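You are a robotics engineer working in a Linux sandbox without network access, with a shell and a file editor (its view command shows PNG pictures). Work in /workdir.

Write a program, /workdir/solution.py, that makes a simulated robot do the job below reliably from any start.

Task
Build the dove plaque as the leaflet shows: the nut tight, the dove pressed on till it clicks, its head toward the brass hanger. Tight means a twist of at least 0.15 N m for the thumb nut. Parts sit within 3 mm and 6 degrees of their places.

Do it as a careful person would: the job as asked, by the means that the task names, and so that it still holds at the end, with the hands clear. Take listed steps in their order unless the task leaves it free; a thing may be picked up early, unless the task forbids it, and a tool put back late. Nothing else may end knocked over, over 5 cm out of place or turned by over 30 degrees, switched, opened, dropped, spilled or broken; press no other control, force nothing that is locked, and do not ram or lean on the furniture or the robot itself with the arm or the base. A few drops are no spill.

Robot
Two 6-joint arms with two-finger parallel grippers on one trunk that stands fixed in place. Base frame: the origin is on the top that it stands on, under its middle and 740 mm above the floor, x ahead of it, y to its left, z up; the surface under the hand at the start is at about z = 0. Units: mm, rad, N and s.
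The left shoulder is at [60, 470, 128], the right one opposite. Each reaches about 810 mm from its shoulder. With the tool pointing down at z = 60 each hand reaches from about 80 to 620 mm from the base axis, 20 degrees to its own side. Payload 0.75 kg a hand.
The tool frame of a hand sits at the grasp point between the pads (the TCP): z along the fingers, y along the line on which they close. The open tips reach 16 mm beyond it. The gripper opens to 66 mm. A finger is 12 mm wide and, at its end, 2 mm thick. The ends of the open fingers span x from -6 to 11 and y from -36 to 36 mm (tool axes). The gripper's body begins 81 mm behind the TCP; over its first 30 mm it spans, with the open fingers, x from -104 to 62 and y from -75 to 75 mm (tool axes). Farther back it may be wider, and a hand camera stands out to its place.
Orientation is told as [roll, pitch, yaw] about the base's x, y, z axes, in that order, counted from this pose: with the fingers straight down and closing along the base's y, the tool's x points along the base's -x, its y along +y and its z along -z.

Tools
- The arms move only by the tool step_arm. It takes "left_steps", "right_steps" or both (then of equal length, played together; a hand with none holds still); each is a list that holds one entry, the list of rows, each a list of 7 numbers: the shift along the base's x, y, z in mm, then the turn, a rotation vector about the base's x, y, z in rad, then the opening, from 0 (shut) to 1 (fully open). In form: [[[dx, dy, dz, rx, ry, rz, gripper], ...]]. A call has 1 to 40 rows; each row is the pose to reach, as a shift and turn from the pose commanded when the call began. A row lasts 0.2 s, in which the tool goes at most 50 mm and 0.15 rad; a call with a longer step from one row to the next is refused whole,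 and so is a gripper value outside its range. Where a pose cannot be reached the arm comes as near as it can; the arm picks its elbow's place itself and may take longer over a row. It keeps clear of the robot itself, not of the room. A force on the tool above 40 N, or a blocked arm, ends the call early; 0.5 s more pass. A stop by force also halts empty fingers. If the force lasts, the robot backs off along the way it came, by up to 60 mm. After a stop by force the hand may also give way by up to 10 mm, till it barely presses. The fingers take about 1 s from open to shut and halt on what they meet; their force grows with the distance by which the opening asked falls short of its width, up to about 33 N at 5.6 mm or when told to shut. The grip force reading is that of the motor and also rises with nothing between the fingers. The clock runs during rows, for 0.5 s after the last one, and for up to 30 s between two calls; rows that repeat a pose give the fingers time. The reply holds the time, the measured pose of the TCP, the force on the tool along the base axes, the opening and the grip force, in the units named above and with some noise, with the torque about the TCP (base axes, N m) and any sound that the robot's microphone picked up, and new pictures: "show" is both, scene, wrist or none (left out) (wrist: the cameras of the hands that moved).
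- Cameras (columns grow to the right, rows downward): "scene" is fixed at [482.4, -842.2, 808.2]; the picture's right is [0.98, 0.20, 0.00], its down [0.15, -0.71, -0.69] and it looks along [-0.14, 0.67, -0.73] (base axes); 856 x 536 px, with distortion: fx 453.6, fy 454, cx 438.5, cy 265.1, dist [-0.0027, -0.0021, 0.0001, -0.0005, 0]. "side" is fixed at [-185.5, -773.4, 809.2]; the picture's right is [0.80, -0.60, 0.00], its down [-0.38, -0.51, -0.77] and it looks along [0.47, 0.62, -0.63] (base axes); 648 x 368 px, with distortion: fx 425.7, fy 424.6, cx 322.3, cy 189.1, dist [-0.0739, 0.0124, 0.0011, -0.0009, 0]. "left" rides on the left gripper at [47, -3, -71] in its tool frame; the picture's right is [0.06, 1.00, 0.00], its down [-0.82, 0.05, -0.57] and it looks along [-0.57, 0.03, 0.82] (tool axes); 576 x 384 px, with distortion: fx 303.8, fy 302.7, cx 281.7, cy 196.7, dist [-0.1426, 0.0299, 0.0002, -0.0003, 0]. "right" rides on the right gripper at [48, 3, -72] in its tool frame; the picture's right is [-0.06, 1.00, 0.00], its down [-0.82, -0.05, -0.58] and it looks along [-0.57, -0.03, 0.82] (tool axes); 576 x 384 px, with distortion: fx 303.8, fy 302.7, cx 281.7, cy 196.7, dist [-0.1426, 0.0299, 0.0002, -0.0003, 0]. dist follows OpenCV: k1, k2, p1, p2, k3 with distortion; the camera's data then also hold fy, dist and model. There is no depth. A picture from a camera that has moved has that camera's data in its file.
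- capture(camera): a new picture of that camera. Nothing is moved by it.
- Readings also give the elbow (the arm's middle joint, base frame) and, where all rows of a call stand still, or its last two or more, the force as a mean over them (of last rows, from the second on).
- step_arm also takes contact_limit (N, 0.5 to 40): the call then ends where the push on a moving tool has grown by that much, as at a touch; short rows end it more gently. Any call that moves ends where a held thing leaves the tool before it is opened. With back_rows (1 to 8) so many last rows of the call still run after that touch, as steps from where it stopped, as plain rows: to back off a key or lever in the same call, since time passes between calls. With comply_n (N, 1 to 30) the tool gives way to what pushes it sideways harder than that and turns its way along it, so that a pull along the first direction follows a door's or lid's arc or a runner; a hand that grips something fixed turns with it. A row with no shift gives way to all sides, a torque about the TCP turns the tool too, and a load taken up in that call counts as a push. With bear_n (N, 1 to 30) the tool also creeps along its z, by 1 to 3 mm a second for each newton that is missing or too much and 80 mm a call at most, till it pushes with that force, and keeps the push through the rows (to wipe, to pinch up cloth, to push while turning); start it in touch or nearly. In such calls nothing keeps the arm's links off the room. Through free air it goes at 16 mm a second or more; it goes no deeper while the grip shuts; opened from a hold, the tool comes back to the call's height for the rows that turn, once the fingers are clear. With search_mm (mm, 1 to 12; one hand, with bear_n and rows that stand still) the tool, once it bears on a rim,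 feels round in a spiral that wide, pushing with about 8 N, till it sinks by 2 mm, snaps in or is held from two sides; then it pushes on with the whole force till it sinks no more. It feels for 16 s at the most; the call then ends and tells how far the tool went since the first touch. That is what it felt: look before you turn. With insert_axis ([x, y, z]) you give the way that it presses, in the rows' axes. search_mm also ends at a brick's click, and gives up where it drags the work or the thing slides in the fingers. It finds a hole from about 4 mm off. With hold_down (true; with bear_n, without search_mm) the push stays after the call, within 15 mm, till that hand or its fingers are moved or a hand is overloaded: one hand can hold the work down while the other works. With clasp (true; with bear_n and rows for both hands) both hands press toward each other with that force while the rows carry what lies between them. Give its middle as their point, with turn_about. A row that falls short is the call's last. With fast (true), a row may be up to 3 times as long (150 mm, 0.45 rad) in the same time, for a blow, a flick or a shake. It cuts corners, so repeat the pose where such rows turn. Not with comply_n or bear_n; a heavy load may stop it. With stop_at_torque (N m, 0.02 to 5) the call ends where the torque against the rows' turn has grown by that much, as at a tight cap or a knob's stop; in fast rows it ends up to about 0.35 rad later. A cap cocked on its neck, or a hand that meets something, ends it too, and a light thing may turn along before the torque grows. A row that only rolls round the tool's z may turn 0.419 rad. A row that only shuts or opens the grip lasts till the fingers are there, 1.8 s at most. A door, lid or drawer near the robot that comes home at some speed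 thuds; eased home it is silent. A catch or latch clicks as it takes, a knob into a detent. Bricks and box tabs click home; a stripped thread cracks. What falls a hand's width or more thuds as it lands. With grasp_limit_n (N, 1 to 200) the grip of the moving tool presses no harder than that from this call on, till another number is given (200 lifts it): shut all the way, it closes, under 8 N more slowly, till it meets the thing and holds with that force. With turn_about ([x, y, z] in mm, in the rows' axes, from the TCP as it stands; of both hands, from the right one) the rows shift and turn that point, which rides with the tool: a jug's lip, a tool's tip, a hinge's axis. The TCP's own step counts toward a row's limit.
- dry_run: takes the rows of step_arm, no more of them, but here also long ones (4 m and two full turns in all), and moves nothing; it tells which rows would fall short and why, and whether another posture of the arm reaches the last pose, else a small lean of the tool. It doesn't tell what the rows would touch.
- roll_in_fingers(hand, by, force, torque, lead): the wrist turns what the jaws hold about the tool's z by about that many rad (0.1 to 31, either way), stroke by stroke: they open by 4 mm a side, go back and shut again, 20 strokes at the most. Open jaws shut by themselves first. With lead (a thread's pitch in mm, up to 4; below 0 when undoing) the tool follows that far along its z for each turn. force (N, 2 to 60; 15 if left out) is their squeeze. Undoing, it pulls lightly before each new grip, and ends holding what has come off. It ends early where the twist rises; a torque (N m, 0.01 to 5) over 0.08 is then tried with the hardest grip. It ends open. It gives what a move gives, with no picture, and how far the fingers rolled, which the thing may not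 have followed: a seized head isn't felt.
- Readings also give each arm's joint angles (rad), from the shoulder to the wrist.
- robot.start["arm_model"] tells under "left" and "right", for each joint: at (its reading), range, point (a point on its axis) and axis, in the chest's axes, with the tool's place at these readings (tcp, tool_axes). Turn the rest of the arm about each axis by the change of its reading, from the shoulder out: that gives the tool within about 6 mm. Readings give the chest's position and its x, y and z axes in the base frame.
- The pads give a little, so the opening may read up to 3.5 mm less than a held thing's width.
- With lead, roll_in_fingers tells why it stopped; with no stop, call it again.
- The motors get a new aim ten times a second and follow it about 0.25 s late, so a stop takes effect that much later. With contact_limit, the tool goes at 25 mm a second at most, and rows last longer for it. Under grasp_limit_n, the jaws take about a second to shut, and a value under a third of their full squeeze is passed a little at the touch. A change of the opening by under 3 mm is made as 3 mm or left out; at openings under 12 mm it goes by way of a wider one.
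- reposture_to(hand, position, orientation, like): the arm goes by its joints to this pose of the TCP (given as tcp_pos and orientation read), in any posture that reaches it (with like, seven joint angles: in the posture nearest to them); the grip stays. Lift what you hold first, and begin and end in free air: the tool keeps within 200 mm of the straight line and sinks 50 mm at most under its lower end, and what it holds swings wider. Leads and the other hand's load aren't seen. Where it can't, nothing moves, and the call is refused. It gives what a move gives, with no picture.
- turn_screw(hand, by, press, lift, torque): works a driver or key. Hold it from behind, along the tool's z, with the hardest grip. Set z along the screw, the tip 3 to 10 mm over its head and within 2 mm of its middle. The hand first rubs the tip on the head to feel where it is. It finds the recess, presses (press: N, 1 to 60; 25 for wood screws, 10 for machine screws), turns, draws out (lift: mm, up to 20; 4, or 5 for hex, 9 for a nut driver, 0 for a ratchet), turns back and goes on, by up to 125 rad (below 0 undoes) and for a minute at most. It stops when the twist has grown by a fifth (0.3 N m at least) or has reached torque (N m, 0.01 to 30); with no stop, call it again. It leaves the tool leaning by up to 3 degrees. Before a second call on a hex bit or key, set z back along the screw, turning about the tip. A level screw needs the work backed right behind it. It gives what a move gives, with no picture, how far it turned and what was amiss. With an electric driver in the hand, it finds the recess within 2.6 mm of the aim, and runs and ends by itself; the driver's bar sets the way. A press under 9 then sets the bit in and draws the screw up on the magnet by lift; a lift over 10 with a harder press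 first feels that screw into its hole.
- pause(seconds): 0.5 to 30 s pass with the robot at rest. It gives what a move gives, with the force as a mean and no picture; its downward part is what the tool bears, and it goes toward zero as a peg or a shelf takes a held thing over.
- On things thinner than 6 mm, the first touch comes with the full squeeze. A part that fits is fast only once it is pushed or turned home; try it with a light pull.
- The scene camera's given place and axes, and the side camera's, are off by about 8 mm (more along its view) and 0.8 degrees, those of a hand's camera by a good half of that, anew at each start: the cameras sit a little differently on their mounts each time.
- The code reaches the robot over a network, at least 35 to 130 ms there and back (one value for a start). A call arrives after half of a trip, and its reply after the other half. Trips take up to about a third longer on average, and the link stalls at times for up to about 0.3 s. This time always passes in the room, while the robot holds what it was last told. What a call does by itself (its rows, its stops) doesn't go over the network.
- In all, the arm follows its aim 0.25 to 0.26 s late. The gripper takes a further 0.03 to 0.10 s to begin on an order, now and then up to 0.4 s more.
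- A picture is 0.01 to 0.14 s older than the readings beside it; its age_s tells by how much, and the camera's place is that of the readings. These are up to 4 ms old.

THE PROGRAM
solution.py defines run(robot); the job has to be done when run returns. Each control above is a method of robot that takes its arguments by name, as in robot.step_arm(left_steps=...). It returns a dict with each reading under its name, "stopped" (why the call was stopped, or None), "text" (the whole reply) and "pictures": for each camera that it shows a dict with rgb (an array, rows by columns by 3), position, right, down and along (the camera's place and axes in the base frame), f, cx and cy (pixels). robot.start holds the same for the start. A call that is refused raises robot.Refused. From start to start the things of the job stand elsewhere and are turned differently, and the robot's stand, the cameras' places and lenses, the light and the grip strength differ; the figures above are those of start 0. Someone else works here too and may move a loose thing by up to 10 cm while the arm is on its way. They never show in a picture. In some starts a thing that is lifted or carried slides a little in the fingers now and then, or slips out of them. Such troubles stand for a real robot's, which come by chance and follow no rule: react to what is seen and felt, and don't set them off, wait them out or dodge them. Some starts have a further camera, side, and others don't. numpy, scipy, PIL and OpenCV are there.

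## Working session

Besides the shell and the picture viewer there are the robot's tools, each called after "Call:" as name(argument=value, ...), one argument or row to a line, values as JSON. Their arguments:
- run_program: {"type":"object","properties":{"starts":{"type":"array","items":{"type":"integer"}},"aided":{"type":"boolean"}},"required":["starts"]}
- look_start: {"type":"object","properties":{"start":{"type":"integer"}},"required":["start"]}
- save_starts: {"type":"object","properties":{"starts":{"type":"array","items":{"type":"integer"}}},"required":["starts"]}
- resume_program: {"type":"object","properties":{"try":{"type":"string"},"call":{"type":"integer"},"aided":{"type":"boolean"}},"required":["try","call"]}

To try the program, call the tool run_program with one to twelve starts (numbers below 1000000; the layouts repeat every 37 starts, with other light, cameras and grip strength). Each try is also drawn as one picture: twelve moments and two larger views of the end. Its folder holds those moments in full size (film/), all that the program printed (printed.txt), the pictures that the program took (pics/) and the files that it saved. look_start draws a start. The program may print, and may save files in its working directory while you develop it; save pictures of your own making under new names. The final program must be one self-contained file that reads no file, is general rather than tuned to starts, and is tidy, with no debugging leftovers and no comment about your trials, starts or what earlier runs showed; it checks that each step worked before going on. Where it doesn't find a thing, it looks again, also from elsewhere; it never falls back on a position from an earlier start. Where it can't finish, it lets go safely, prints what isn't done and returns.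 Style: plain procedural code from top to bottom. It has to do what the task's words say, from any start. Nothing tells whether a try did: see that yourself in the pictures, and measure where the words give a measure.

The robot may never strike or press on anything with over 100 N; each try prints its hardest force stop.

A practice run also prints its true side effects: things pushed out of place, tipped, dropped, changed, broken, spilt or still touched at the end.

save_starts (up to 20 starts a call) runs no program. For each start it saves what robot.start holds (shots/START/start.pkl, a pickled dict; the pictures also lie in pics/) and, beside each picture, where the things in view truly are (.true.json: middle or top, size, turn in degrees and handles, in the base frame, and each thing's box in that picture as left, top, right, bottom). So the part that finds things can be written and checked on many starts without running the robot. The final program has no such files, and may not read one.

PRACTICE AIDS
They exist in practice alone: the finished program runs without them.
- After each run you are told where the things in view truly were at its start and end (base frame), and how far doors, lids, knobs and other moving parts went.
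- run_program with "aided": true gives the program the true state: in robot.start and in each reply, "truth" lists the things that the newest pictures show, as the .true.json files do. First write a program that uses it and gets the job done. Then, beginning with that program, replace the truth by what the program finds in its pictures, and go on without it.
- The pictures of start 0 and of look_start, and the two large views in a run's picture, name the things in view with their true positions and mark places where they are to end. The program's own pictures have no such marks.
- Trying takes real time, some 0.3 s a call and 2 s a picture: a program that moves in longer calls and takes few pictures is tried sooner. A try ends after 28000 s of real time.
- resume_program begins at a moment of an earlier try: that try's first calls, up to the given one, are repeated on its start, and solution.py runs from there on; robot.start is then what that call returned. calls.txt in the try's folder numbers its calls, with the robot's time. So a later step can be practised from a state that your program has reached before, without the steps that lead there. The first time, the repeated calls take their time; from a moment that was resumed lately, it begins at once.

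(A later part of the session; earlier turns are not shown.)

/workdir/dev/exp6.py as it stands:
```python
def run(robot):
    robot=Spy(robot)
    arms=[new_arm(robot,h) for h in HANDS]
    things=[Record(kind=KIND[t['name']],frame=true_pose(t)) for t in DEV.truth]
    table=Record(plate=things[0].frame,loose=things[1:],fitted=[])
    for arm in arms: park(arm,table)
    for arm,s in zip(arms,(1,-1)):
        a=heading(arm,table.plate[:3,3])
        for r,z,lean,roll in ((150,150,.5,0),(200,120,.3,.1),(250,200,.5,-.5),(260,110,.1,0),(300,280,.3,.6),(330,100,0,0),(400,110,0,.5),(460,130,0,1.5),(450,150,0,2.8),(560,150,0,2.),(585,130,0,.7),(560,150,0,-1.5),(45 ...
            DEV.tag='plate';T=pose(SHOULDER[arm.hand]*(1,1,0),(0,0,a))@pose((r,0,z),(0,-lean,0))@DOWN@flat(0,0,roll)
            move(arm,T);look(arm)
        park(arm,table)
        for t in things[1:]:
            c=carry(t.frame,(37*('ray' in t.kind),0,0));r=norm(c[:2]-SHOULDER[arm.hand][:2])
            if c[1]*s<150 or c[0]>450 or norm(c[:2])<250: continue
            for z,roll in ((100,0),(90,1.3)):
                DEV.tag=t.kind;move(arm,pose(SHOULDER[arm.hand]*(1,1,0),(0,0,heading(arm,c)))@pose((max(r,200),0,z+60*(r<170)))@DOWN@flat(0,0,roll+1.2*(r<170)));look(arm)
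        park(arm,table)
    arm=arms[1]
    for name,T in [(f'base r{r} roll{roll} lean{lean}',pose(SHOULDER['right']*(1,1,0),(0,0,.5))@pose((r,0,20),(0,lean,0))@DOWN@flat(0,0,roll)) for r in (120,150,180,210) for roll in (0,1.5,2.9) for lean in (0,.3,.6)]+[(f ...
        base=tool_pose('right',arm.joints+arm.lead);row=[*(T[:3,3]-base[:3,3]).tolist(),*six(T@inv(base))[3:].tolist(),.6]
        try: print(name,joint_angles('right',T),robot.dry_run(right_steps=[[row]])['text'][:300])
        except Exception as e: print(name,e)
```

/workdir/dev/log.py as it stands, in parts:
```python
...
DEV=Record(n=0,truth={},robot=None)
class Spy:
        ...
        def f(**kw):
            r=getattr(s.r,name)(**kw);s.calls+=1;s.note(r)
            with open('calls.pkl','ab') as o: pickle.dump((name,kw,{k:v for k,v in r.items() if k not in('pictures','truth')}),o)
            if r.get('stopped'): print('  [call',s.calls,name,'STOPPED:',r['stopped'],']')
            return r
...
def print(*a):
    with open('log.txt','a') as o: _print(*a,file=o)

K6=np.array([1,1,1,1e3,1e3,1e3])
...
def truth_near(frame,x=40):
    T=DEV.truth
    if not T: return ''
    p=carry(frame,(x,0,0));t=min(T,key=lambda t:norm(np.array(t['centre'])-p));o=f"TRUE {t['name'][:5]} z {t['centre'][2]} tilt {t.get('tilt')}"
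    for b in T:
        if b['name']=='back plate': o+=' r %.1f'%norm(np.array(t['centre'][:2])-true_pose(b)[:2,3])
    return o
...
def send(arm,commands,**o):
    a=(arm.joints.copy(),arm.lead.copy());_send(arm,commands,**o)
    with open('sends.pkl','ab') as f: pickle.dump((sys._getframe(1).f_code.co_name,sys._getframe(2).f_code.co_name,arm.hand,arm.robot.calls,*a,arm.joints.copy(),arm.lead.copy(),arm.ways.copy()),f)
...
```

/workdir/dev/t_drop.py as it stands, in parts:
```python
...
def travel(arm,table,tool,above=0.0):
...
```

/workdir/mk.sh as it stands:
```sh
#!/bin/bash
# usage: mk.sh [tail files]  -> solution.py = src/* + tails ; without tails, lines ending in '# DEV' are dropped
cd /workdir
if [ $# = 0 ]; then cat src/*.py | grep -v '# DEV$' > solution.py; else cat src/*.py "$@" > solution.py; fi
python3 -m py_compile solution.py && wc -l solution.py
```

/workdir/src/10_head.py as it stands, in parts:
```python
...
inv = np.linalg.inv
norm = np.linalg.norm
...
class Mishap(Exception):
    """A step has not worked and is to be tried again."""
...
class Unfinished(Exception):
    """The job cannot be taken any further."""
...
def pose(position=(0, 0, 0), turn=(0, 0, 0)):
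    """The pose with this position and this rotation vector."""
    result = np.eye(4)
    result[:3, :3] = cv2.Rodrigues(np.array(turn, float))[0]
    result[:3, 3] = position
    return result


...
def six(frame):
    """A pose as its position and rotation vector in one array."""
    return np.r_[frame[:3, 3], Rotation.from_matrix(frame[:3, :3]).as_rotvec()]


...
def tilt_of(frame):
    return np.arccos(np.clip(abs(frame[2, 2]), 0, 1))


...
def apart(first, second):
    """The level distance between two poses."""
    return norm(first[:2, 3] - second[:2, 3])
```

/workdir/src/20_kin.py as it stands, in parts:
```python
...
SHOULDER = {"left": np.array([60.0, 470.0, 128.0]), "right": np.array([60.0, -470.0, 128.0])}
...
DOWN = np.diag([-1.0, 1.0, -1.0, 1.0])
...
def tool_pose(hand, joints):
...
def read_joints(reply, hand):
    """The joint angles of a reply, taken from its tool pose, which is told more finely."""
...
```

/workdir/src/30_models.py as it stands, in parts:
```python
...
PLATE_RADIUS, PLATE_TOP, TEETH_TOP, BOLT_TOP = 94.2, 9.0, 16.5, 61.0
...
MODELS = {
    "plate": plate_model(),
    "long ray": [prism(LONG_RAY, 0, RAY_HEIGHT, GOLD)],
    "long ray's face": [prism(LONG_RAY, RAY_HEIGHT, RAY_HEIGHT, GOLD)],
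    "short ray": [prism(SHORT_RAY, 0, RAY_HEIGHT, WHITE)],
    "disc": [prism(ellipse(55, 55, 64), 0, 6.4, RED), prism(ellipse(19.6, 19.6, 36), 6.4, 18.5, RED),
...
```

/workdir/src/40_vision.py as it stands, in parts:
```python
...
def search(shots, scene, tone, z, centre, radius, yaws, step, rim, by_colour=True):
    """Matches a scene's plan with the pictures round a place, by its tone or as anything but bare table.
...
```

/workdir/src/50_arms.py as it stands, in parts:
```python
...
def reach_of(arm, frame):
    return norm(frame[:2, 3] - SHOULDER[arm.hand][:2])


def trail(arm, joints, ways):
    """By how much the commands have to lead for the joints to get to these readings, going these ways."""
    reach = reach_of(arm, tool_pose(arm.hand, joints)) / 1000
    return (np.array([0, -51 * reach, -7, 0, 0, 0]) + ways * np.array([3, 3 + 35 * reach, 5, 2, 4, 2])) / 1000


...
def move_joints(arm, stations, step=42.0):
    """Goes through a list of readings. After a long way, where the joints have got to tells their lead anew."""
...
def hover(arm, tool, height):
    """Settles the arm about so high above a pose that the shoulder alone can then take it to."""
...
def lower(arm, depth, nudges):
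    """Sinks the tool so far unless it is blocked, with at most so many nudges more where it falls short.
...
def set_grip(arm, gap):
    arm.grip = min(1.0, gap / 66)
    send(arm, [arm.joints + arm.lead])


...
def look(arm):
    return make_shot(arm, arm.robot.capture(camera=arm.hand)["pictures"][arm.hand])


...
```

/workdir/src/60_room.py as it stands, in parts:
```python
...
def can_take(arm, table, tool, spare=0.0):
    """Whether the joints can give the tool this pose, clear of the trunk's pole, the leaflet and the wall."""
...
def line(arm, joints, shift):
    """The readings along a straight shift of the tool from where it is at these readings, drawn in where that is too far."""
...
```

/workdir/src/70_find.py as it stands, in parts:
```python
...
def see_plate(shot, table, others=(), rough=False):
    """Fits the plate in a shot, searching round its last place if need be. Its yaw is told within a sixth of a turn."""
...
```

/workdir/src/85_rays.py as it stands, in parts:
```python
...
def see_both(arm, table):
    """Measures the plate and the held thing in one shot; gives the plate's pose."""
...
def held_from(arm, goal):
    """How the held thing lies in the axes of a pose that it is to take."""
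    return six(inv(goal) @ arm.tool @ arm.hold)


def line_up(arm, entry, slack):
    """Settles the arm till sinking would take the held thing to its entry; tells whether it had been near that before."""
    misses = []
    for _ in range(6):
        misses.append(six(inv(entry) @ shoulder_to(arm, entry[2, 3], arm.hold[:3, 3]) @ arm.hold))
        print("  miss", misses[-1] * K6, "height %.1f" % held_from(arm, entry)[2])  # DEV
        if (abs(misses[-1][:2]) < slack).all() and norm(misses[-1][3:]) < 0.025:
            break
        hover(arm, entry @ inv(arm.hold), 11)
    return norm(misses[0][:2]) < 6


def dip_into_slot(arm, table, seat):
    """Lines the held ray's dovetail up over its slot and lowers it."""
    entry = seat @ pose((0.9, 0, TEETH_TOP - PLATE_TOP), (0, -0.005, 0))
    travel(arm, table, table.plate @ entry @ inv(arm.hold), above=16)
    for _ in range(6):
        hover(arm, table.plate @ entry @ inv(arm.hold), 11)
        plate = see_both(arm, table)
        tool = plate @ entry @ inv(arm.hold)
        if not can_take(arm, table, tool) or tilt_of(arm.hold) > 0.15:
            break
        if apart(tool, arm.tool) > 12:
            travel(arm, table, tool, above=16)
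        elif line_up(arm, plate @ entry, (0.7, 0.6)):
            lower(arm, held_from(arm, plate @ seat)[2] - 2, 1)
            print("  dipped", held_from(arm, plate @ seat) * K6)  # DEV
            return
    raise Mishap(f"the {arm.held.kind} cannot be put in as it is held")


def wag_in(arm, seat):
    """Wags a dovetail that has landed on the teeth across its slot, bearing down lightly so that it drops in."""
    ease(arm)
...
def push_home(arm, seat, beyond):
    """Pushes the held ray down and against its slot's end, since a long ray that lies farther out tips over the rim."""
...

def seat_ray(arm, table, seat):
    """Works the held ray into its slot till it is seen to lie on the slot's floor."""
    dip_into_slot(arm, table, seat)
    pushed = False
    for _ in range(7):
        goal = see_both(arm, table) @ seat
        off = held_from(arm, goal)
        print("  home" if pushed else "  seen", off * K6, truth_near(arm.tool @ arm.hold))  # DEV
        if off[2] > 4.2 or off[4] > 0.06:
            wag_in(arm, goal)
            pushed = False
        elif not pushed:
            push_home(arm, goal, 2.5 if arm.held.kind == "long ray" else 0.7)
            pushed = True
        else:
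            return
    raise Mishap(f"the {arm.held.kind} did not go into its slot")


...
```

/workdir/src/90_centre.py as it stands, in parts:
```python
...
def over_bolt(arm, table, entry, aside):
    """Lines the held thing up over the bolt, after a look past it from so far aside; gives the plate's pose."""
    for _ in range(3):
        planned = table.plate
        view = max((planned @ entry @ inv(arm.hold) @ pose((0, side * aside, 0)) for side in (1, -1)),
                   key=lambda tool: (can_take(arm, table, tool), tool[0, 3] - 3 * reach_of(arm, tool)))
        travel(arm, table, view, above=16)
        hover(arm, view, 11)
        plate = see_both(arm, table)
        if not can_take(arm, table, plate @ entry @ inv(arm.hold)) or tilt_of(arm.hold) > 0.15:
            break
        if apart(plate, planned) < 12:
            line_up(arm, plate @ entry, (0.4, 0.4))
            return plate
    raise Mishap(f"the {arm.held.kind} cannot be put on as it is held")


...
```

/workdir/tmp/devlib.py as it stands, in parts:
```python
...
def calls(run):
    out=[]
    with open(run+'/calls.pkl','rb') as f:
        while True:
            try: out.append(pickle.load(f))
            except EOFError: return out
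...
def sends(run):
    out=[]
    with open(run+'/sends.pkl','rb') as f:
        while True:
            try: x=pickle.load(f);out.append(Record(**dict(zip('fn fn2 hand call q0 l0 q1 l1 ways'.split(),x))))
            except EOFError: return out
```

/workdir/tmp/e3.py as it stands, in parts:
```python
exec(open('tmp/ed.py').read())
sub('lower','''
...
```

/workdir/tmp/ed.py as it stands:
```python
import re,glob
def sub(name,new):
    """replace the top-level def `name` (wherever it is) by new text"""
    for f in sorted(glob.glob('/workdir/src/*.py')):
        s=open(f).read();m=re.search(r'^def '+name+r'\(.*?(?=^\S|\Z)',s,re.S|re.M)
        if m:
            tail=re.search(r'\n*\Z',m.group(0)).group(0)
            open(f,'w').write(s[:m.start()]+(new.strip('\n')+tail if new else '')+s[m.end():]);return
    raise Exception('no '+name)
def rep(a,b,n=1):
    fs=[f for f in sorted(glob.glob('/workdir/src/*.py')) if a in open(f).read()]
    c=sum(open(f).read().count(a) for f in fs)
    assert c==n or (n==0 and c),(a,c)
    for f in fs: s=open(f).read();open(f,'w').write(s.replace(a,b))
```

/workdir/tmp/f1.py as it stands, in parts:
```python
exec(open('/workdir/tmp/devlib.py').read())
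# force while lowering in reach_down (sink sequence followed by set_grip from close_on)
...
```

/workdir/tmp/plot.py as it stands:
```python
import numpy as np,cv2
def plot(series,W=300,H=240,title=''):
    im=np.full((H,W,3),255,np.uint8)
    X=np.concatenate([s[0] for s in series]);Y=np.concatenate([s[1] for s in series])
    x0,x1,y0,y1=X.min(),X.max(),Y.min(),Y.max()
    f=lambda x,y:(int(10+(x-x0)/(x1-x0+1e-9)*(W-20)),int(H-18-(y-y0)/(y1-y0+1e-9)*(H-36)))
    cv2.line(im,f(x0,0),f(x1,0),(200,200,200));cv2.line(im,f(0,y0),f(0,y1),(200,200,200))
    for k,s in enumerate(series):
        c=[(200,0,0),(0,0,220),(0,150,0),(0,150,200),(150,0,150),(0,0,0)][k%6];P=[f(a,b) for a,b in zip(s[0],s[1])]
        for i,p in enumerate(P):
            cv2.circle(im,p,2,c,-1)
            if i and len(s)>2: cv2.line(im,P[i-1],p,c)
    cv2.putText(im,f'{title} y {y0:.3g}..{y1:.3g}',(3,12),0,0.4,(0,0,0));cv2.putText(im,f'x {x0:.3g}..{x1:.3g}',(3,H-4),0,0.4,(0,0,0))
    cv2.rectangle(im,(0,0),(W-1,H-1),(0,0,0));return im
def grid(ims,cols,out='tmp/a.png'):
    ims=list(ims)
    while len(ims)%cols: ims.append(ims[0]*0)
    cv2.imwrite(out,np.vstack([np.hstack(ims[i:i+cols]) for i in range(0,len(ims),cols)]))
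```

```bash
cd /workdir && cat > tmp/d1.py <<'EOF'
exec(open('/workdir/tmp/devlib.py').read())
C=calls('runs/027_start3')
import collections,re
print(collections.Counter(re.sub(r'[\d.]+','N',C[i][2]['text'])[:200] for i in range(826,1218)).most_common(5))
for i in (825,826,827,900,1100): print(C[i][0],len(C[i][1]['right_steps'][0]),C[i][2]['text'][:420])
EOF
python3 tmp/d1.py; grep -B14 "did not go into its slot" runs/027_start4/log.txt | grep -v "plate\|sunk\|pushed" | cut -c1-150 | head -40; grep -B6 "did not shut\|did not get down" runs/027_start[23]/log.txt | cut -c1-170
```

```text
[("right hand would fall short: row N, N (row N: the arm would meet the robot's body; short by N mm and N rad; no clear posture reaches the last pose from here)", 226), ("right hand would fall short: row N, N, N (row N: the arm would meet the robot's body; short by N mm and N rad; no clear posture reaches the last pose from here)", 91), ('right hand would fall short: row N, N, N, N, N (row N: joint N at its end (N is at the shoulder); short by N mm and N rad; no clear posture reaches the last pose from here)', 16), ('right hand would fall short: row N, N, N, N, N, N (row N: joint N at its end (N is at the shoulder); short by N mm and N rad; no clear posture reaches the last pose from here)', 14), ("right hand would fall short: row N, N (row N: the arm would meet the robot's body; short by N mm and N rad; no clear posture reaches the last pose from here; it does with the tool turned by [N, N, -N]", 8)]
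dry_run 11 right hand would fall short: row 10, 11 (row 10: the arm would meet the robot's body; short by 42.0 mm and 0.0 rad; no clear posture reaches the last pose from here)
dry_run 11 right hand would fall short: row 10, 11 (row 10: the arm would meet the robot's body; short by 40.0 mm and 0.0 rad; no clear posture reaches the last pose from here)
dry_run 11 right hand would fall short: row 10, 11 (row 10: the arm would meet the robot's body; short by 41.0 mm and 0.0 rad; no clear posture reaches the last pose from here)
dry_run 11 right hand would fall short: row 10, 11 (row 10: the arm would meet the robot's body; short by 40.0 mm and 0.0 rad; no clear posture reaches the last pose from here)
dry_run 10 right hand would fall short: row 8, 9, 10 (row 8: the arm would meet the robot's body; short by 3.0 mm and 0.0 rad; no clear posture reaches the last pose from here)
  held 49 share 0.77 0.99 n 91 [-0.33 -0.01  1.47  0.6  19.11  4.01] 18.2
  seen [  0.28   0.44   5.44  -7.78 108.58  -4.66] TRUE long  z 16.0 tilt 6 r 88.5
  held 50 share 1.00 1.00 n 91 [ 0.44  0.01  0.02  0.36 -6.1   0.17] 17.8
  seen [  1.     0.37   4.74 -10.16  97.57  -7.76] TRUE long  z 16.0 tilt 6 r 89.1
  held 51 share 0.99 0.99 n 90 [ 0.22 -0.03  0.02  1.   -3.25  0.56] 17.8
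  seen [  0.97   0.29   4.51  -7.75  93.84 -12.51] TRUE long  z 16.0 tilt 6 r 88.3
  held 52 share 0.96 0.96 n 89 [ 0.83  0.06  0.01  2.68 -7.99 -3.42] 17.8
  seen [  1.78   0.23   3.87  -7.54  86.38 -21.72] TRUE long  z 16.0 tilt 6 r 89.1
  held 53 share 0.98 0.98 n 92 [ 0.47 -0.05  0.03 -0.01  2.52  3.45] 17.8
  seen [  1.69   0.26   3.91  -6.93  86.29 -17.01] TRUE long  z 16.0 tilt 6 r 89.1
MISHAP the long ray did not go into its slot call 224
--
  held 72 share 0.95 0.95 n 84 [ 0.42 -0.01 -0.   -0.05 -6.58 -0.24] 18.2
  seen [  1.4    0.32   4.88 -15.33 100.97  -8.09] TRUE long  z 16.0 tilt 7 r 89.3
  held 73 share 0.98 0.98 n 86 [0.33 0.02 0.02 0.49 5.06 1.7 ] 18.2
  seen [  1.59   0.27   5.1  -15.9  104.26 -13.21] TRUE long  z 16.0 tilt 7 r 90.3
  held 74 share 0.97 0.97 n 85 [  0.4    0.03   0.01  -0.03 -10.25 -12.32] 18.2
  seen [  1.85   0.28   4.57 -15.72  95.83 -30.93] TRUE long  z 16.0 tilt 6 r 90.3
  held 75 share 0.93 0.93 n 86 [ 0.65 -0.06  0.02  0.29 -4.21 12.19] 18.2
  seen [  1.9    0.31   4.39 -14.22  95.17 -24.27] TRUE long  z 16.0 tilt 6 r 90.1
  held 76 share 0.96 0.96 n 87 [ 0.34 -0.01  0.01  0.11 -4.76  3.71] 17.8
  seen [  1.76   0.31   4.23 -16.23  91.32 -24.69] TRUE long  z 16.0 tilt 6 r 89.5
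MISHAP the long ray did not go into its slot call 367
--
  held 88 share 0.95 0.95 n 87 [ 0.68 -0.04  0.03 -0.63  3.23  8.35] 17.8
  seen [  2.91   0.44   5.31 -14.97 132.52  -5.22] TRUE long  z 16.0 tilt 9 r 91.1
  held 89 share 0.93 0.93 n 85 [ 0.33  0.01  0.04 -0.4  -3.64  3.27] 17.8
  seen [  3.05   0.53   5.41 -13.81 136.85  -4.26] TRUE long  z 16.0 tilt 9 r 91.1
  held 90 share 0.89 0.89 n 82 [ 0.35  0.05  0.04 -0.51 -1.08 -9.94] 17.8
  seen [  2.89   0.73   5.84 -19.29 143.46 -19.73] TRUE long  z 16.0 tilt 10 r 90.7
  held 91 share 0.84 0.84 n 77 [-0.01  0.03  0.04 -0.46 -1.8  -2.97] 17.8
  seen [  2.42   0.44   6.34 -21.75 149.13 -23.54] TRUE long  z 16.0 tilt 10 r 89.8
  held 92 share 0.86 0.86 n 81 [ 0.12 -0.05  0.04 -0.31 -0.87  7.71] 17.8
  seen [  2.48   0.71   6.64 -19.58 156.53 -20.14] TRUE long  z 16.0 tilt 10 r 89.8
MISHAP the long ray did not go into its slot call 464
--
  held 113 share 0.78 0.98 n 88 [-0.66 -0.04  1.56  0.95 21.26 -1.17] 18.5
  seen [  2.28   0.53   8.56 -10.18 162.19 -12.61] TRUE long  z 16.0 tilt 10 r 89.8
  held 114 share 0.96 0.96 n 86 [-0.14 -0.    0.01  0.98 -2.48 -0.  ] 18.5
  seen [  1.68   0.62   8.96 -11.36 168.67 -15.14] TRUE long  z 16.0 tilt 10 r 89.5
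runs/027_start2/log.txt-  aside long ray [ 108.7  -137.39    0.     -0.     -0.     -2.36]
runs/027_start2/log.txt-CK 78 0 t 181.1
runs/027_start2/log.txt-take long ray left [351.51 150.86  -0.28   0.    -0.    -3.04] tilt 0.00 call 78
runs/027_start2/log.txt-  see long ray 31 share 0.92 n 119 [-0.68  1.67 -0.91  0.07  1.64 -4.  ]
runs/027_start2/log.txt-  fingers [np.float64(17.5), np.float64(17.5)]
runs/027_start2/log.txt-  down [ 2.26 -3.37 10.73] reach 406 22.9
runs/027_start2/log.txt:MISHAP the fingers did not get down round the thing call 84
--
runs/027_start3/log.txt-CK 726 9 t 1186.7
runs/027_start3/log.txt-take short ray right [ 377.4  -193.4     0.08    0.     -0.      0.04] tilt 0.00 call 726
runs/027_start3/log.txt-  see short ray 145 share 1.00 n 96 [-0.26 -0.14  0.45 -0.01 -0.46  0.26]
runs/027_start3/log.txt-  fingers [np.float64(16.0), np.float64(16.0)]
runs/027_start3/log.txt-  down [-1.51  0.51 -0.7 ] reach 450 1.4
runs/027_start3/log.txt-  gap 0.0 [-1.83  1.01 -0.81]
runs/027_start3/log.txt:MISHAP the fingers did not shut on the short ray call 732
```

```bash
cd /workdir && cat > tmp/ry.py <<'EOF'
import re,sys,glob
# ry.py GLOB [kind] [all]: one line per insertion (only the troubled ones unless 'all')
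for d in sorted(glob.glob('runs/'+sys.argv[1])):
    t=open(d+'/log.txt').read();print('==',d);ok=0
    for b in t.split('\ntake ')[1:]:
        if '\n slot' not in b or (len(sys.argv)>2 and not b.startswith(sys.argv[2])): continue
        o=[]
        for m in re.finditer(r'\n  (dipped|seen|home) \[([^\]]*)\](?: TRUE.*tilt (\d+))?',b):
            v=[float(x) for x in m[2].split()];o.append('%s(%.1f %.1f %.1f p%d y%d%s)'%(m[1][0],*v[:3],v[4],v[5],' T'+m[3] if m[3] else ''))
        ck=re.search(r'SLOT .*?\[([^\]]*)\](?: TRUE.*tilt (.*))?',b)
        if len(o)==3 and 'MISHAP' not in b and len(sys.argv)<4: ok+=1;continue
        print(b[0],b.split()[2][0],*re.search(r'slot (\d+) reach (\d+)',b).groups(),*o[:5],'+%d'%len(o[5:]) if o[5:] else '','|',ck and ck[2],'BAD' if 'MISHAP' in b else '')
    print('plain',ok)
EOF
python3 tmp/ry.py '027_*'
```

```text
== runs/027_start17
l l 3 425 d(2.0 0.9 0.8 p-17 y-2) s(0.8 0.1 4.4 p66 y0 T4) s(1.8 -0.0 3.9 p57 y-10 T4) h(0.1 -0.1 0.3 p-3 y-8 T0)  | 11 r 90.3 BAD
l l 7 498 d(0.7 -1.1 1.2 p-2 y0) s(0.9 -0.4 0.9 p-6 y4 T1) h(-0.1 -0.3 0.4 p25 y4 T2)  | 2 r 87.0 BAD
l l 7 495 d(0.0 -2.2 0.5 p-1 y5) s(-0.1 -0.4 0.9 p11 y4 T2) h(-0.5 0.1 0.8 p29 y-2 T3)  | 2 r 87.5 BAD
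l l 11 564 d(-0.7 0.7 3.0 p3 y1) s(-0.4 0.3 3.4 p11 y1 T1) h(-0.5 0.3 1.0 p19 y0 T1)  | 11 r 90.8 BAD
l r 11 477 d(1.8 -0.6 1.0 p-7 y-2) s(1.9 -0.0 4.1 p67 y-16 T5) s(1.5 0.1 3.3 p66 y-15 T5) s(1.3 -0.0 3.4 p68 y-18 T5) s(1.1 0.1 3.2 p65 y-24 T5) +3 | 0 r 88.0 
s r 6 511 d(0.0 0.4 3.8 p-3 y0) s(1.1 -1.0 11.5 p177 y-2 T10) s(1.2 0.7 9.9 p163 y-7 T9) s(1.7 1.2 9.5 p157 y-27 T9) s(1.8 1.1 9.2 p154 y-50 T9) +3 | None BAD
plain 14
== runs/027_start2
l r 7 450  | None BAD
l r 7 450 d(1.2 0.7 1.0 p-10 y4) s(0.9 0.3 1.2 p-13 y6 T1) h(-0.2 0.3 -0.5 p0 y-3 T1)  | 0 r 87.4 BAD
l r 7 453 d(2.4 -0.4 1.2 p-12 y0) s(2.1 -0.2 1.5 p-7 y-1 T2) h(-1.1 -0.2 3.0 p82 y2 T7) s(1.1 0.4 2.3 p77 y-12 T6) s(1.3 0.3 2.1 p75 y-25 T6) +3 | None BAD
l r 7 456 d(1.8 0.4 1.3 p-10 y0) s(1.4 0.4 1.3 p-9 y-1 T2) h(0.4 0.2 -2.3 p8 y0 T3)  | 0 r 87.1 BAD
l l 7 503 d(1.3 -1.1 4.4 p-2 y-2) s(1.5 -1.1 8.4 p92 y-8 T6) s(0.8 0.5 7.3 p115 y-9 T7) s(2.1 1.2 8.2 p162 y-16 T10) s(1.9 1.4 8.6 p167 y-26 T11) +3 | None BAD
l l 1 508  | None BAD
l l 11 574 d(-0.4 0.3 -0.6 p5 y0) s(-0.5 0.5 -0.6 p2 y-3 T1) h(-0.5 0.4 0.1 p14 y-1 T2)  | 11 r 89.2 BAD
s r 6 508 d(1.9 -1.0 5.7 p-5 y0) s(2.7 -1.5 11.4 p176 y12 T9) s(1.6 0.5 11.1 p183 y-12 T10) s(1.6 0.8 10.3 p172 y-35 T9) s(1.6 0.8 8.7 p142 y-30 T8) +3 | None BAD
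s r 6 510 d(1.2 0.2 3.5 p-7 y2) s(3.0 -0.1 8.3 p146 y9 T8) s(2.7 -0.2 6.8 p116 y-14 T7) s(2.5 0.1 6.0 p102 y-5 T6) s(1.8 0.3 2.4 p38 y0 T2) +1 | 0 r 72.8 
plain 11
== runs/027_start3
l l 5 426 d(1.9 -0.9 -0.6 p-17 y-1) s(1.6 0.0 0.4 p8 y-6 T0) h(-0.7 0.3 1.0 p19 y-3 T1)  | 0 r 87.3 BAD
l l 5 427 d(3.1 -1.5 -0.9 p-23 y-3) s(2.9 0.0 0.4 p-4 y0 T1) h(-0.6 -0.2 0.3 p6 y6 T0)  | 0 r 87.0 BAD
l l 7 506 d(1.1 -2.3 2.0 p-5 y3) s(1.0 -1.8 3.6 p22 y3 T4) h(-3.5 -0.4 8.5 p156 y-15 T11) s(2.2 0.8 6.4 p140 y-14 T9) s(2.0 0.9 6.6 p143 y-35 T10) +3 | None BAD
l l 7 506 d(0.3 -1.7 0.9 p-3 y1) s(1.6 0.4 5.1 p77 y-33 T5) s(1.6 0.2 4.3 p86 y-18 T6) s(1.1 0.2 3.6 p73 y-7 T5) s(1.6 -0.0 3.3 p70 y3 T5) +3 | None BAD
l l 7 506 d(1.1 -1.5 0.7 p-4 y-3) s(0.7 -0.3 0.7 p-10 y-1 T1) h(-0.3 -0.3 0.5 p11 y0 T1)  | 11 r 88.5 BAD
l l 1 508  | None BAD
l l 1 510 d(0.6 0.3 2.2 p-4 y15) s(0.0 -0.1 4.5 p8 y12 T1) s(1.4 -0.0 2.3 p13 y-1 T1) h(-0.9 0.4 2.5 p19 y0 T0)  | 0 r 87.1 
l l 11 572 d(-0.7 0.6 2.1 p9 y0) s(-0.6 0.3 2.3 p13 y0 T1) h(-0.6 0.4 0.2 p4 y-1 T0)  | 11 r 88.0 BAD
s r 0 519 d(1.3 -0.8 2.7 p-2 y-4) s(1.3 -0.0 2.6 p-2 y-3 T1) h(-0.4 -0.3 0.6 p0 y-2 T1)  | 0 r 71.5 BAD
plain 9
== runs/027_start4
l l 5 422 d(1.3 -1.9 1.7 p-14 y0) s(1.0 -1.5 5.7 p71 y-7 T6) s(1.7 0.4 3.3 p84 y-7 T6) s(0.3 0.4 5.4 p108 y-4 T6) s(1.0 0.4 4.7 p97 y-7 T6) +3 | None BAD
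l l 5 420 d(2.2 -0.8 -0.7 p-15 y-5) s(1.8 -0.2 2.0 p6 y-1 T2) h(-0.1 -0.3 0.1 p25 y1 T3)  | 0 r 87.6 BAD
l l 7 502 d(0.8 -0.0 1.1 p-4 y0) s(0.4 0.8 7.1 p109 y-13 T7) s(1.1 0.3 5.4 p107 y-6 T7) s(1.4 0.3 4.9 p100 y-8 T7) s(1.6 0.3 5.1 p104 y-13 T7) +3 | None BAD
l l 7 502 d(0.5 -1.5 2.9 p-2 y-1) s(0.1 -1.5 3.4 p9 y1 T5) h(-4.3 -0.7 8.4 p155 y-15 T11) s(2.9 0.4 5.3 p132 y-5 T9) s(3.0 0.5 5.4 p136 y-4 T9) +3 | None BAD
l l 7 500 d(1.1 -0.6 2.5 p-4 y2) s(1.0 -0.4 2.3 p-8 y4 T0) h(-0.2 -0.5 -0.4 p6 y0 T1)  | 0 r 87.6 BAD
l l 7 500 d(0.8 -1.3 1.7 p0 y0) s(0.4 -0.3 1.8 p-3 y0 T1) h(-0.3 -0.2 0.1 p2 y0 T1)  | 0 r 87.6 BAD
l l 7 498 d(0.6 -1.6 3.6 p-2 y0) s(0.2 -1.5 3.1 p-10 y0 T2) h(-2.3 -1.5 7.8 p156 y-9 T11) s(2.3 0.5 8.6 p162 y-12 T10) s(1.7 0.6 9.0 p168 y-15 T10) +3 | None BAD
l l 11 564 d(0.3 0.2 2.7 p2 y0) s(0.4 0.2 3.0 p0 y0 T0) h(-0.3 0.3 1.0 p18 y0 T1)  | 11 r 88.5 BAD
s r 6 507 d(1.1 -0.8 4.3 p-5 y2) s(1.7 -1.6 10.7 p181 y12 T11) s(1.9 -0.3 10.4 p177 y-17 T10) s(1.4 -0.5 9.9 p168 y-17 T10) s(1.2 0.4 8.4 p141 y-23 T8) +3 | None BAD
s r 6 508 d(1.5 0.1 4.5 p-6 y0) s(3.2 -1.3 11.1 p190 y26 T11) s(2.6 0.7 8.9 p152 y-8 T8) s(1.8 0.1 6.2 p104 y8 T5) s(1.8 0.3 4.5 p72 y-4 T4) +3 | 0 r 71.9 
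plain 11
```

```bash
cd /workdir && cat > tmp/ry3.py <<'EOF'
exec(open('/workdir/tmp/devlib.py').read())
import re
# release of long rays: readings' shift in the ray's axes at ease / open, true r before and after
for run in sorted(glob.glob('runs/'+sys.argv[1])):
    S=sends(run);C=calls(run);t=open(run+'/log.txt').read();print(run)
    for b in t.split('\ntake ')[1:]:
        if not b.startswith('long') or 'SLOT' not in b or '\n slot' not in b: continue
        c=int(re.search(r'call (\d+)',b)[1]);h=re.findall(r'\n  home .* r (\S+)',b);k=re.search(r'SLOT .* tilt (\d+) r (\S+)',b)
        i=[j for j,s in enumerate(S) if s.call>c and s.fn=='set_grip' and s.fn2=='let_go'][0];hd=S[i].hand
        T=tool_pose(hd,S[i-1].q0)@DOWN;d=lambda q:(inv(T)@tool_pose(hd,q))[:3,3]
        F=lambda j:T[:3,:3].T@C[S[j].call][2][hd+'_contact_force']
        if len(sys.argv)>2 or float(k[2])-float(h[-1])>0.6: print(hd[0],*re.search(r'slot (\d+) reach (\d+)',b).groups(),'r',h[-1],k[2],'T',k[1],'ease',d(S[i-1].q1),'open',d(S[i].q1),'up',d(S[i+1].q1).round(1),'F',F(i-2).round(0),F(i-1).round(0))
EOF
python3 tmp/ry3.py '027_*'
```

```text
runs/027_start17
l 3 425 r 88.2 90.3 T 11 ease [0.67 0.19 0.14] open [0.46 0.15 0.33] up [-1.9  1.7 25.7] F [10. 11. 20.] [ 4.  3. -5.]
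l 7 493 r 86.8 87.8 T 0 ease [-0.03 -0.1  -0.  ] open [-0.12 -0.07 -0.  ] up [-0.4 -2.2 22.9] F [ 3.  1. 11.] [ 0. -6. -1.]
l 11 564 r 86.8 90.8 T 11 ease [ 0.08 -0.69  1.99] open [ 0.32 -0.75  1.61] up [-0.9 -1.3 24. ] F [16. -6. 17.] [-17.   6.  -4.]
r 11 477 r 87.3 88.0 T 0 ease [0.23 0.15 0.82] open [0.28 0.79 0.92] up [-1.5  0.2 25.7] F [ 2. -1. 20.] [ 0. -2. -1.]
runs/027_start2
l 7 502 r 86.4 87.3 T 0 ease [ 0.25 -0.19  0.03] open [ 0.25 -0.19  0.03] up [-3.2 -0.7 25.8] F [ 0. -4. 13.] [-1. -9. -4.]
l 11 574 r 87.1 89.2 T 11 ease [0.85 0.05 1.3 ] open [0.99 0.08 1.8 ] up [-0.2  2.8 17. ] F [-14.   7.   4.] [-23.  11.  -3.]
r 11 481 r 87.3 88.0 T 0 ease [-0.46  0.87  1.  ] open [-2.21  1.62  1.32] up [-3.2 -1.6 24. ] F [  9. -14.  17.] [  5. -11.  -2.]
runs/027_start3
l 7 506 r 87.4 88.5 T 11 ease [0.23 0.14 2.09] open [0.19 0.36 2.08] up [ 1.2  0.3 25.9] F [ 3.  2. 14.] [ 0. -4. -1.]
l 11 572 r 86.6 88.0 T 11 ease [-0.91  0.56  1.44] open [ 0.45 -0.3   2.59] up [-1.1 -1.5 27.5] F [21. -9. 16.] [-17.   7.  -4.]
runs/027_start4
l 11 564 r 87.1 88.5 T 11 ease [ 0. -0.  0.] open [ 0.51 -0.39 -0.77] up [-1.7  0.6 22.9] F [-22.   9.   4.] [ 4. -4.  3.]
```

```bash
cd /workdir && cat > tmp/ry4.py <<'EOF'
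exec(open('/workdir/tmp/devlib.py').read())
import re
run='runs/'+sys.argv[1];S=sends(run);C=calls(run);t=open(run+'/log.txt').read()
b=[b for b in t.split('\ntake ')[1:] if '\n slot %s '%sys.argv[2] in b][int(sys.argv[3]) if len(sys.argv)>3 else 0]
c=int(re.search(r'call (\d+)',b)[1]);i=[j for j,s in enumerate(S) if s.call>c and s.fn=='set_grip' and s.fn2=='let_go'][0];hd=S[i].hand
T=tool_pose(hd,S[i-1].q0)@DOWN;N={s.call:s for s in S}
for c in range(S[i].call-16,S[i].call+2):
    r=C[c][2]
    if hd+'_tcp_pos' not in r: print(c,C[c][0]);continue
    print(c,N[c].fn if c in N else C[c][0],(inv(T)@tool_pose(hd,read_joints(r,hd)))[:3,3].round(1),'F',(T[:3,:3].T@r[hd+'_contact_force']).round(0),'M',(T[:3,:3].T@r[hd+'_moment']).round(1),'lead',(N[c].lead*1e3).round(0) if c in N else '')
EOF
python3 tmp/ry4.py 027_start17 11; python3 tmp/ry4.py 027_start4 11 | tail -12
```

```text
399 captureTraceback (most recent call last):
  File "/workdir/tmp/ry4.py", line 10, in <module>
    print(c,N[c].fn if c in N else C[c][0],(inv(T)@tool_pose(hd,read_joints(r,hd)))[:3,3].round(1),'F',(T[:3,:3].T@r[hd+'_contact_force']).round(0),'M',(T[:3,:3].T@r[hd+'_moment']).round(1),'lead',(N[c].lead*1e3).round(0) if c in N else '')
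                                                                                                                                                                                                      ^^^^^^^^^
AttributeError: 'Record' object has no attribute 'lead'
Traceback (most recent call last):
  File "/workdir/tmp/ry4.py", line 10, in <module>
    print(c,N[c].fn if c in N else C[c][0],(inv(T)@tool_pose(hd,read_joints(r,hd)))[:3,3].round(1),'F',(T[:3,:3].T@r[hd+'_contact_force']).round(0),'M',(T[:3,:3].T@r[hd+'_moment']).round(1),'lead',(N[c].lead*1e3).round(0) if c in N else '')
                                                                                                                                                                                                      ^^^^^^^^^
AttributeError: 'Record' object has no attribute 'lead'
```

```bash
cd /workdir && sed -i 's/N\[c\].lead/N[c].l1/' tmp/ry4.py; python3 tmp/ry4.py 027_start17 11; python3 tmp/ry4.py 027_start4 11 | tail -12
```

```text
399 capture
400 settle [ 3.8 -2.8 21.5] F [ 7. -2. -0.] M [-0.1 -0.   0. ] lead [  0. -27. -22.  -1.  12.   2.]
401 sink [ 2.5 -1.8 10.4] F [-15.   5.  -1.] M [-0.1  0.   0. ] lead [-0. -6. -8.  1. -3.  1.]
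402 sink [ 2.  -1.   2.8] F [-16.   6.  -0.] M [ 0.2  0.3 -0. ] lead [-1. -8. -8.  1. -2. -0.]
403 capture
404 turn_wrist [ 1.8 -1.   2.3] F [-7.  3.  1.] M [-0.  -0.4 -0. ] lead [ -1. -11.  -4.  -1.   4.   0.]
405 sink [ 1.1 -0.7  0.1] F [-21.   8.  -1.] M [-0.1 -0.4  0. ] lead [ -1. -10.  -2.  -1.  -1.  -0.]
406 sink [ 1.1 -0.7  0.1] F [10. -3.  8.] M [ 0.1  0.3 -0. ] lead [-1. -8.  2. -0. -4. -0.]
407 sink [ 1.2 -0.6  0.1] F [14. -6. 13.] M [0.1 0.3 0. ] lead [-1. -5.  2. -0. -5. -0.]
408 turn_wrist [ 0.9 -0.6  0. ] F [-17.   6.   1.] M [-0.  -0.5  0. ] lead [-2. -5.  2. -0.  2.  1.]
409 turn_wrist [ 0.8 -0.6  0.1] F [10. -4.  8.] M [ 0.1 -0.2 -0. ] lead [-3. -4.  1.  0. 10. -2.]
410 sink [-0.1 -0.1  0.1] F [-16.   6.   3.] M [-0.  -0.5 -0. ] lead [-4. -4.  6. -0.  0. -0.]
411 sink [-0.1 -0.1  0.1] F [-2.  1.  6.] M [ 0.1 -0.2 -0.1] lead [-4. -0.  6. -0.  0. -0.]
412 sink [ 0. -0.  0.] F [16. -6. 17.] M [ 0.1  0.2 -0. ] lead [-4.  9. 11. -0.  0. -0.]
413 capture
414 ease [ 0.1 -0.7  2. ] F [-17.   6.  -4.] M [-0.2 -0.3 -0. ] lead [  0. -27.  -2.   2.  -4.   0.]
415 set_grip [ 0.3 -0.7  1.6] F [16. -5.  4.] M [0.1 0.4 0. ] lead [  1. -27.  -5.   1.  -1.  -0.]
416 move_joints [-0.9 -1.3 24. ] F [ 5. -2. -6.] M [-0.1 -0.3 -0. ] lead [ -0. -63.   7.   2.  -9.   1.]
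669 sink [ 3.2 -0.7  5.9] F [-2.  0.  3.] M [ 0.2  0.2 -0. ] lead [  1. -10.  -8.  -1.   3.   0.]
670 sink [ 2.5 -0.3  3.2] F [-19.   9.  -1.] M [-0.1 -0.2  0. ] lead [  0. -12.  -8.  -1.   1.  -1.]
671 capture
672 turn_wrist [ 1.1 -0.4  2.9] F [-6.  4.  0.] M [-0.  -0.4  0. ] lead [ -0. -12.  -9.  -2.  10.   1.]
673 sink [-0.2  0.1  0.4] F [-15.   7.  -0.] M [-0.1 -0.2 -0. ] lead [ -1. -10.  -8.  -0.   3.   0.]
674 sink [-0.2  0.1 -0. ] F [-7.  3.  4.] M [ 0.1  0.2 -0. ] lead [-1. -7. -9. -0.  4.  0.]
675 sink [-0.2  0.1 -0. ] F [-2.  1.  6.] M [ 0.1  0.3 -0. ] lead [-1. -6. -9. -0.  4.  0.]
676 sink [ 0. -0.  0.] F [-22.   9.   4.] M [-0.1 -0.4 -0. ] lead [-0. -1.  6. -1. -4.  0.]
677 capture
678 ease [ 0. -0.  0.] F [ 4. -4.  3.] M [ 0.2  0.2 -0. ] lead [ -1. -28.  -9.   2.   2.  -1.]
679 set_grip [ 0.5 -0.4 -0.8] F [ 25. -11.   6.] M [0.2 0.2 0. ] lead [ -0. -27. -13.   1.   9.  -0.]
680 move_joints [-1.7  0.6 22.9] F [-5.  2. -8.] M [-0.1 -0.3 -0. ] lead [ -0. -51. -19.   1.   6.  -1.]
```

```bash
cd /workdir; cat > tmp/f2.py <<'EOF'
exec(open('/workdir/tmp/devlib.py').read())
R=[]
for run in sorted(glob.glob('runs/02[67]_*')):
    S=sends(run);C=calls(run)
    for s in S:
        if s.fn in('set_grip','ease'):
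            T=tool_pose(s.hand,s.q1);w=T[:2,3]-SHOULDER[s.hand][:2];r=norm(w);R.append((r,s.q1[5],np.dot(C[s.call][2][s.hand+'_contact_force'][:2],w/r),s.q1[4],s.hand=='left'))
R=np.array(R)
print('rms radial force: rows reach, cols |roll|')
for a in range(150,700,50):
    print(a,*['%5.1f(%3d)'%(np.sqrt(np.mean(x[:,2]**2)),len(x)) if len(x) else '     -    ' for b in (0,.4,.8,1.2,1.6,2,2.4,2.8) for x in [R[(R[:,0]>a)&(R[:,0]<=a+50)&(abs(R[:,1])>b)&(abs(R[:,1])<=b+.4)]]])
EOF
python3 tmp/f2.py
```

```text
rms radial force: rows reach, cols |roll|
150      -       0.6(  1)   1.4(  1)      -          -          -          -          -    
200   2.6(  7)   2.4(  6)   0.4(  1)      -       2.7(  5)   2.3(  5)   1.0(  2)   3.5(  5)
250   4.9( 14)   3.0(  3)   4.6(  3)   3.6(  8)   3.3( 26)   3.7( 59)   3.8( 27)   0.1(  1)
300   4.2(  5)   4.7(  4)   5.3( 10)   3.7(  6)   4.2(  8)   3.6( 18)   3.5( 21)      -    
350   3.7(  9)   4.7(  9)   5.3(  5)   5.5(  6)   2.5(  3)   7.5(  1)   3.3(  4)      -    
400   6.6( 11)   5.4(  7)   8.2(  6)   6.6(  6)   7.2(  7)   5.2( 36)   5.8( 89)   4.3(  7)
450   8.6( 17)   6.0( 12)   9.9( 12)   7.4( 70)   7.4( 44)   7.9( 22)   7.6(103)      -    
500   7.7( 27)   9.8( 11)   8.4(  8)   7.9(132)  20.2(  1)  12.7(  5)   8.7( 97)      -    
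550  14.8( 21)  11.9( 47)  20.6(  2)      -          -          -          -          -    
600      -          -      13.7(  1)  21.5(  2)      -          -       7.2(  1)      -    
650      -          -          -          -          -          -          -          -    
```

```bash
cd /workdir && cat > tmp/e4.py <<'EOF'
exec(open('tmp/ed.py').read())
sub('sink','''
def sink(arm, depth, elbow=0.0, wags=()):
    """Lets the shoulder alone, which keeps the other joints as they are, take the command so much lower.

    The elbow may bend by some angle on the way, and the wrist roll through a list of angles.
    """
    ways = np.r_[arm.ways[0], np.sign(depth), arm.ways[2:]]
    start = arm.joints + arm.lead + trail(arm, arm.joints, ways) - trail(arm, arm.joints, arm.ways)
    end = start + (0, depth / reach_of(arm, arm.tool), elbow, 0, 0, 0)
    path = np.linspace(start, end, max(int(abs(depth) / 5) + 2, len(wags)))
    path[:len(wags), 5] += wags
    arm.ways = ways
    send(arm, list(path))
''')
sub('wag_in','')
sub('dip_into_slot','''
def dip_into_slot(arm, table, seat):
    """Lines the held ray's dovetail up over its slot and lowers it slowly, wagging it so that it finds its way in."""
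    entry = seat @ pose((0.6, 0, TEETH_TOP - PLATE_TOP - 1.5), (0, -0.015, 0))
    if apart(arm.tool, table.plate @ entry @ inv(arm.hold)) > 12:
        travel(arm, table, table.plate @ entry @ inv(arm.hold), above=18)
    for _ in range(6):
        hover(arm, table.plate @ entry @ inv(arm.hold), 12)
        plate = see_both(arm, table)
        tool = plate @ entry @ inv(arm.hold)
        if not can_take(arm, table, tool) or tilt_of(arm.hold) > 0.15:
            break
        if apart(tool, arm.tool) > 12:
            travel(arm, table, tool, above=18)
        elif line_up(arm, plate @ entry, (0.7, 0.5)):
            lower(arm, held_from(arm, plate @ entry)[2] - 3.5, 0)
            sink(arm, held_from(arm, plate @ seat)[2] - 2, wags=np.sin(np.arange(25) * np.pi / 3) * np.linspace(0.035, 0.02, 25))
            print("  dipped", held_from(arm, plate @ seat) * K6)  # DEV
            return
    raise Mishap(f"the {arm.held.kind} cannot be put in as it is held")
''')
sub('seat_ray','''
def seat_ray(arm, table, seat):
    """Works the held ray into its slot till it is seen to lie on the slot's floor; lifts it again if it lands on the teeth."""
    for _ in range(3):
        dip_into_slot(arm, table, seat)
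        for pushes in range(4):
            goal = see_both(arm, table) @ seat
            off = held_from(arm, goal)
            print("  home" if pushes else "  seen", off * K6, truth_near(arm.tool @ arm.hold))  # DEV
            if pushes and abs(off[1]) < 1 and off[2] < 4 and off[4] < 0.06:
                return
            if abs(off[1]) > 0.9 or off[2] > 6.5 or pushes == 3:
                break
            push_home(arm, goal, 2.5 if arm.held.kind == "long ray" else 0.7)
        ease(arm)
        sink(arm, -16)
    raise Mishap(f"the {arm.held.kind} did not go into its slot")
''')
rep("hover(arm, entry @ inv(arm.hold), 11)","hover(arm, entry @ inv(arm.hold), 12)")
rep("hover(arm, view, 11)","hover(arm, view, 12)")
EOF
python3 tmp/e4.py; cat > dev/t_rel.py <<'EOF'

def _T(arm,tag,F):
    s=look(arm);b=[t for t in DEV.truth if t['name']=='back plate'];p=see_plate(s,DEV.table,[(MODELS['long ray'],F)])
    print('  REL',tag,s.n,truth_near(F),'hand in plate',p and six(inv(p.frame@inv(DEV.table.plate)@F)@arm.tool)[:3])
_let_go=let_go
def let_go(arm,wider=10.0):
    if wider!=8 or arm.held.kind!='long ray': return _let_go(arm,wider)
    F=arm.tool@arm.hold;_T(arm,'eased',F)
    arm.held=None;set_grip(arm,arm.gap+wider);_T(arm,'open',F)
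    move_joints(arm, line(arm, arm.joints, (0, 0, 25)), step=12);_T(arm,'up',F)
_ease=ease
def ease(arm):
    if arm.held is not None and arm.held.kind=='long ray': _T(arm,'home',arm.tool@arm.hold)
    _ease(arm)
_next=next_step
def next_step(arms,table):
    if len(table.fitted)>=6: raise Unfinished('test over')
    _next(arms,table)
EOF
./mk.sh dev/log.py dev/t_rel.py
```

```text
2094 solution.py
```

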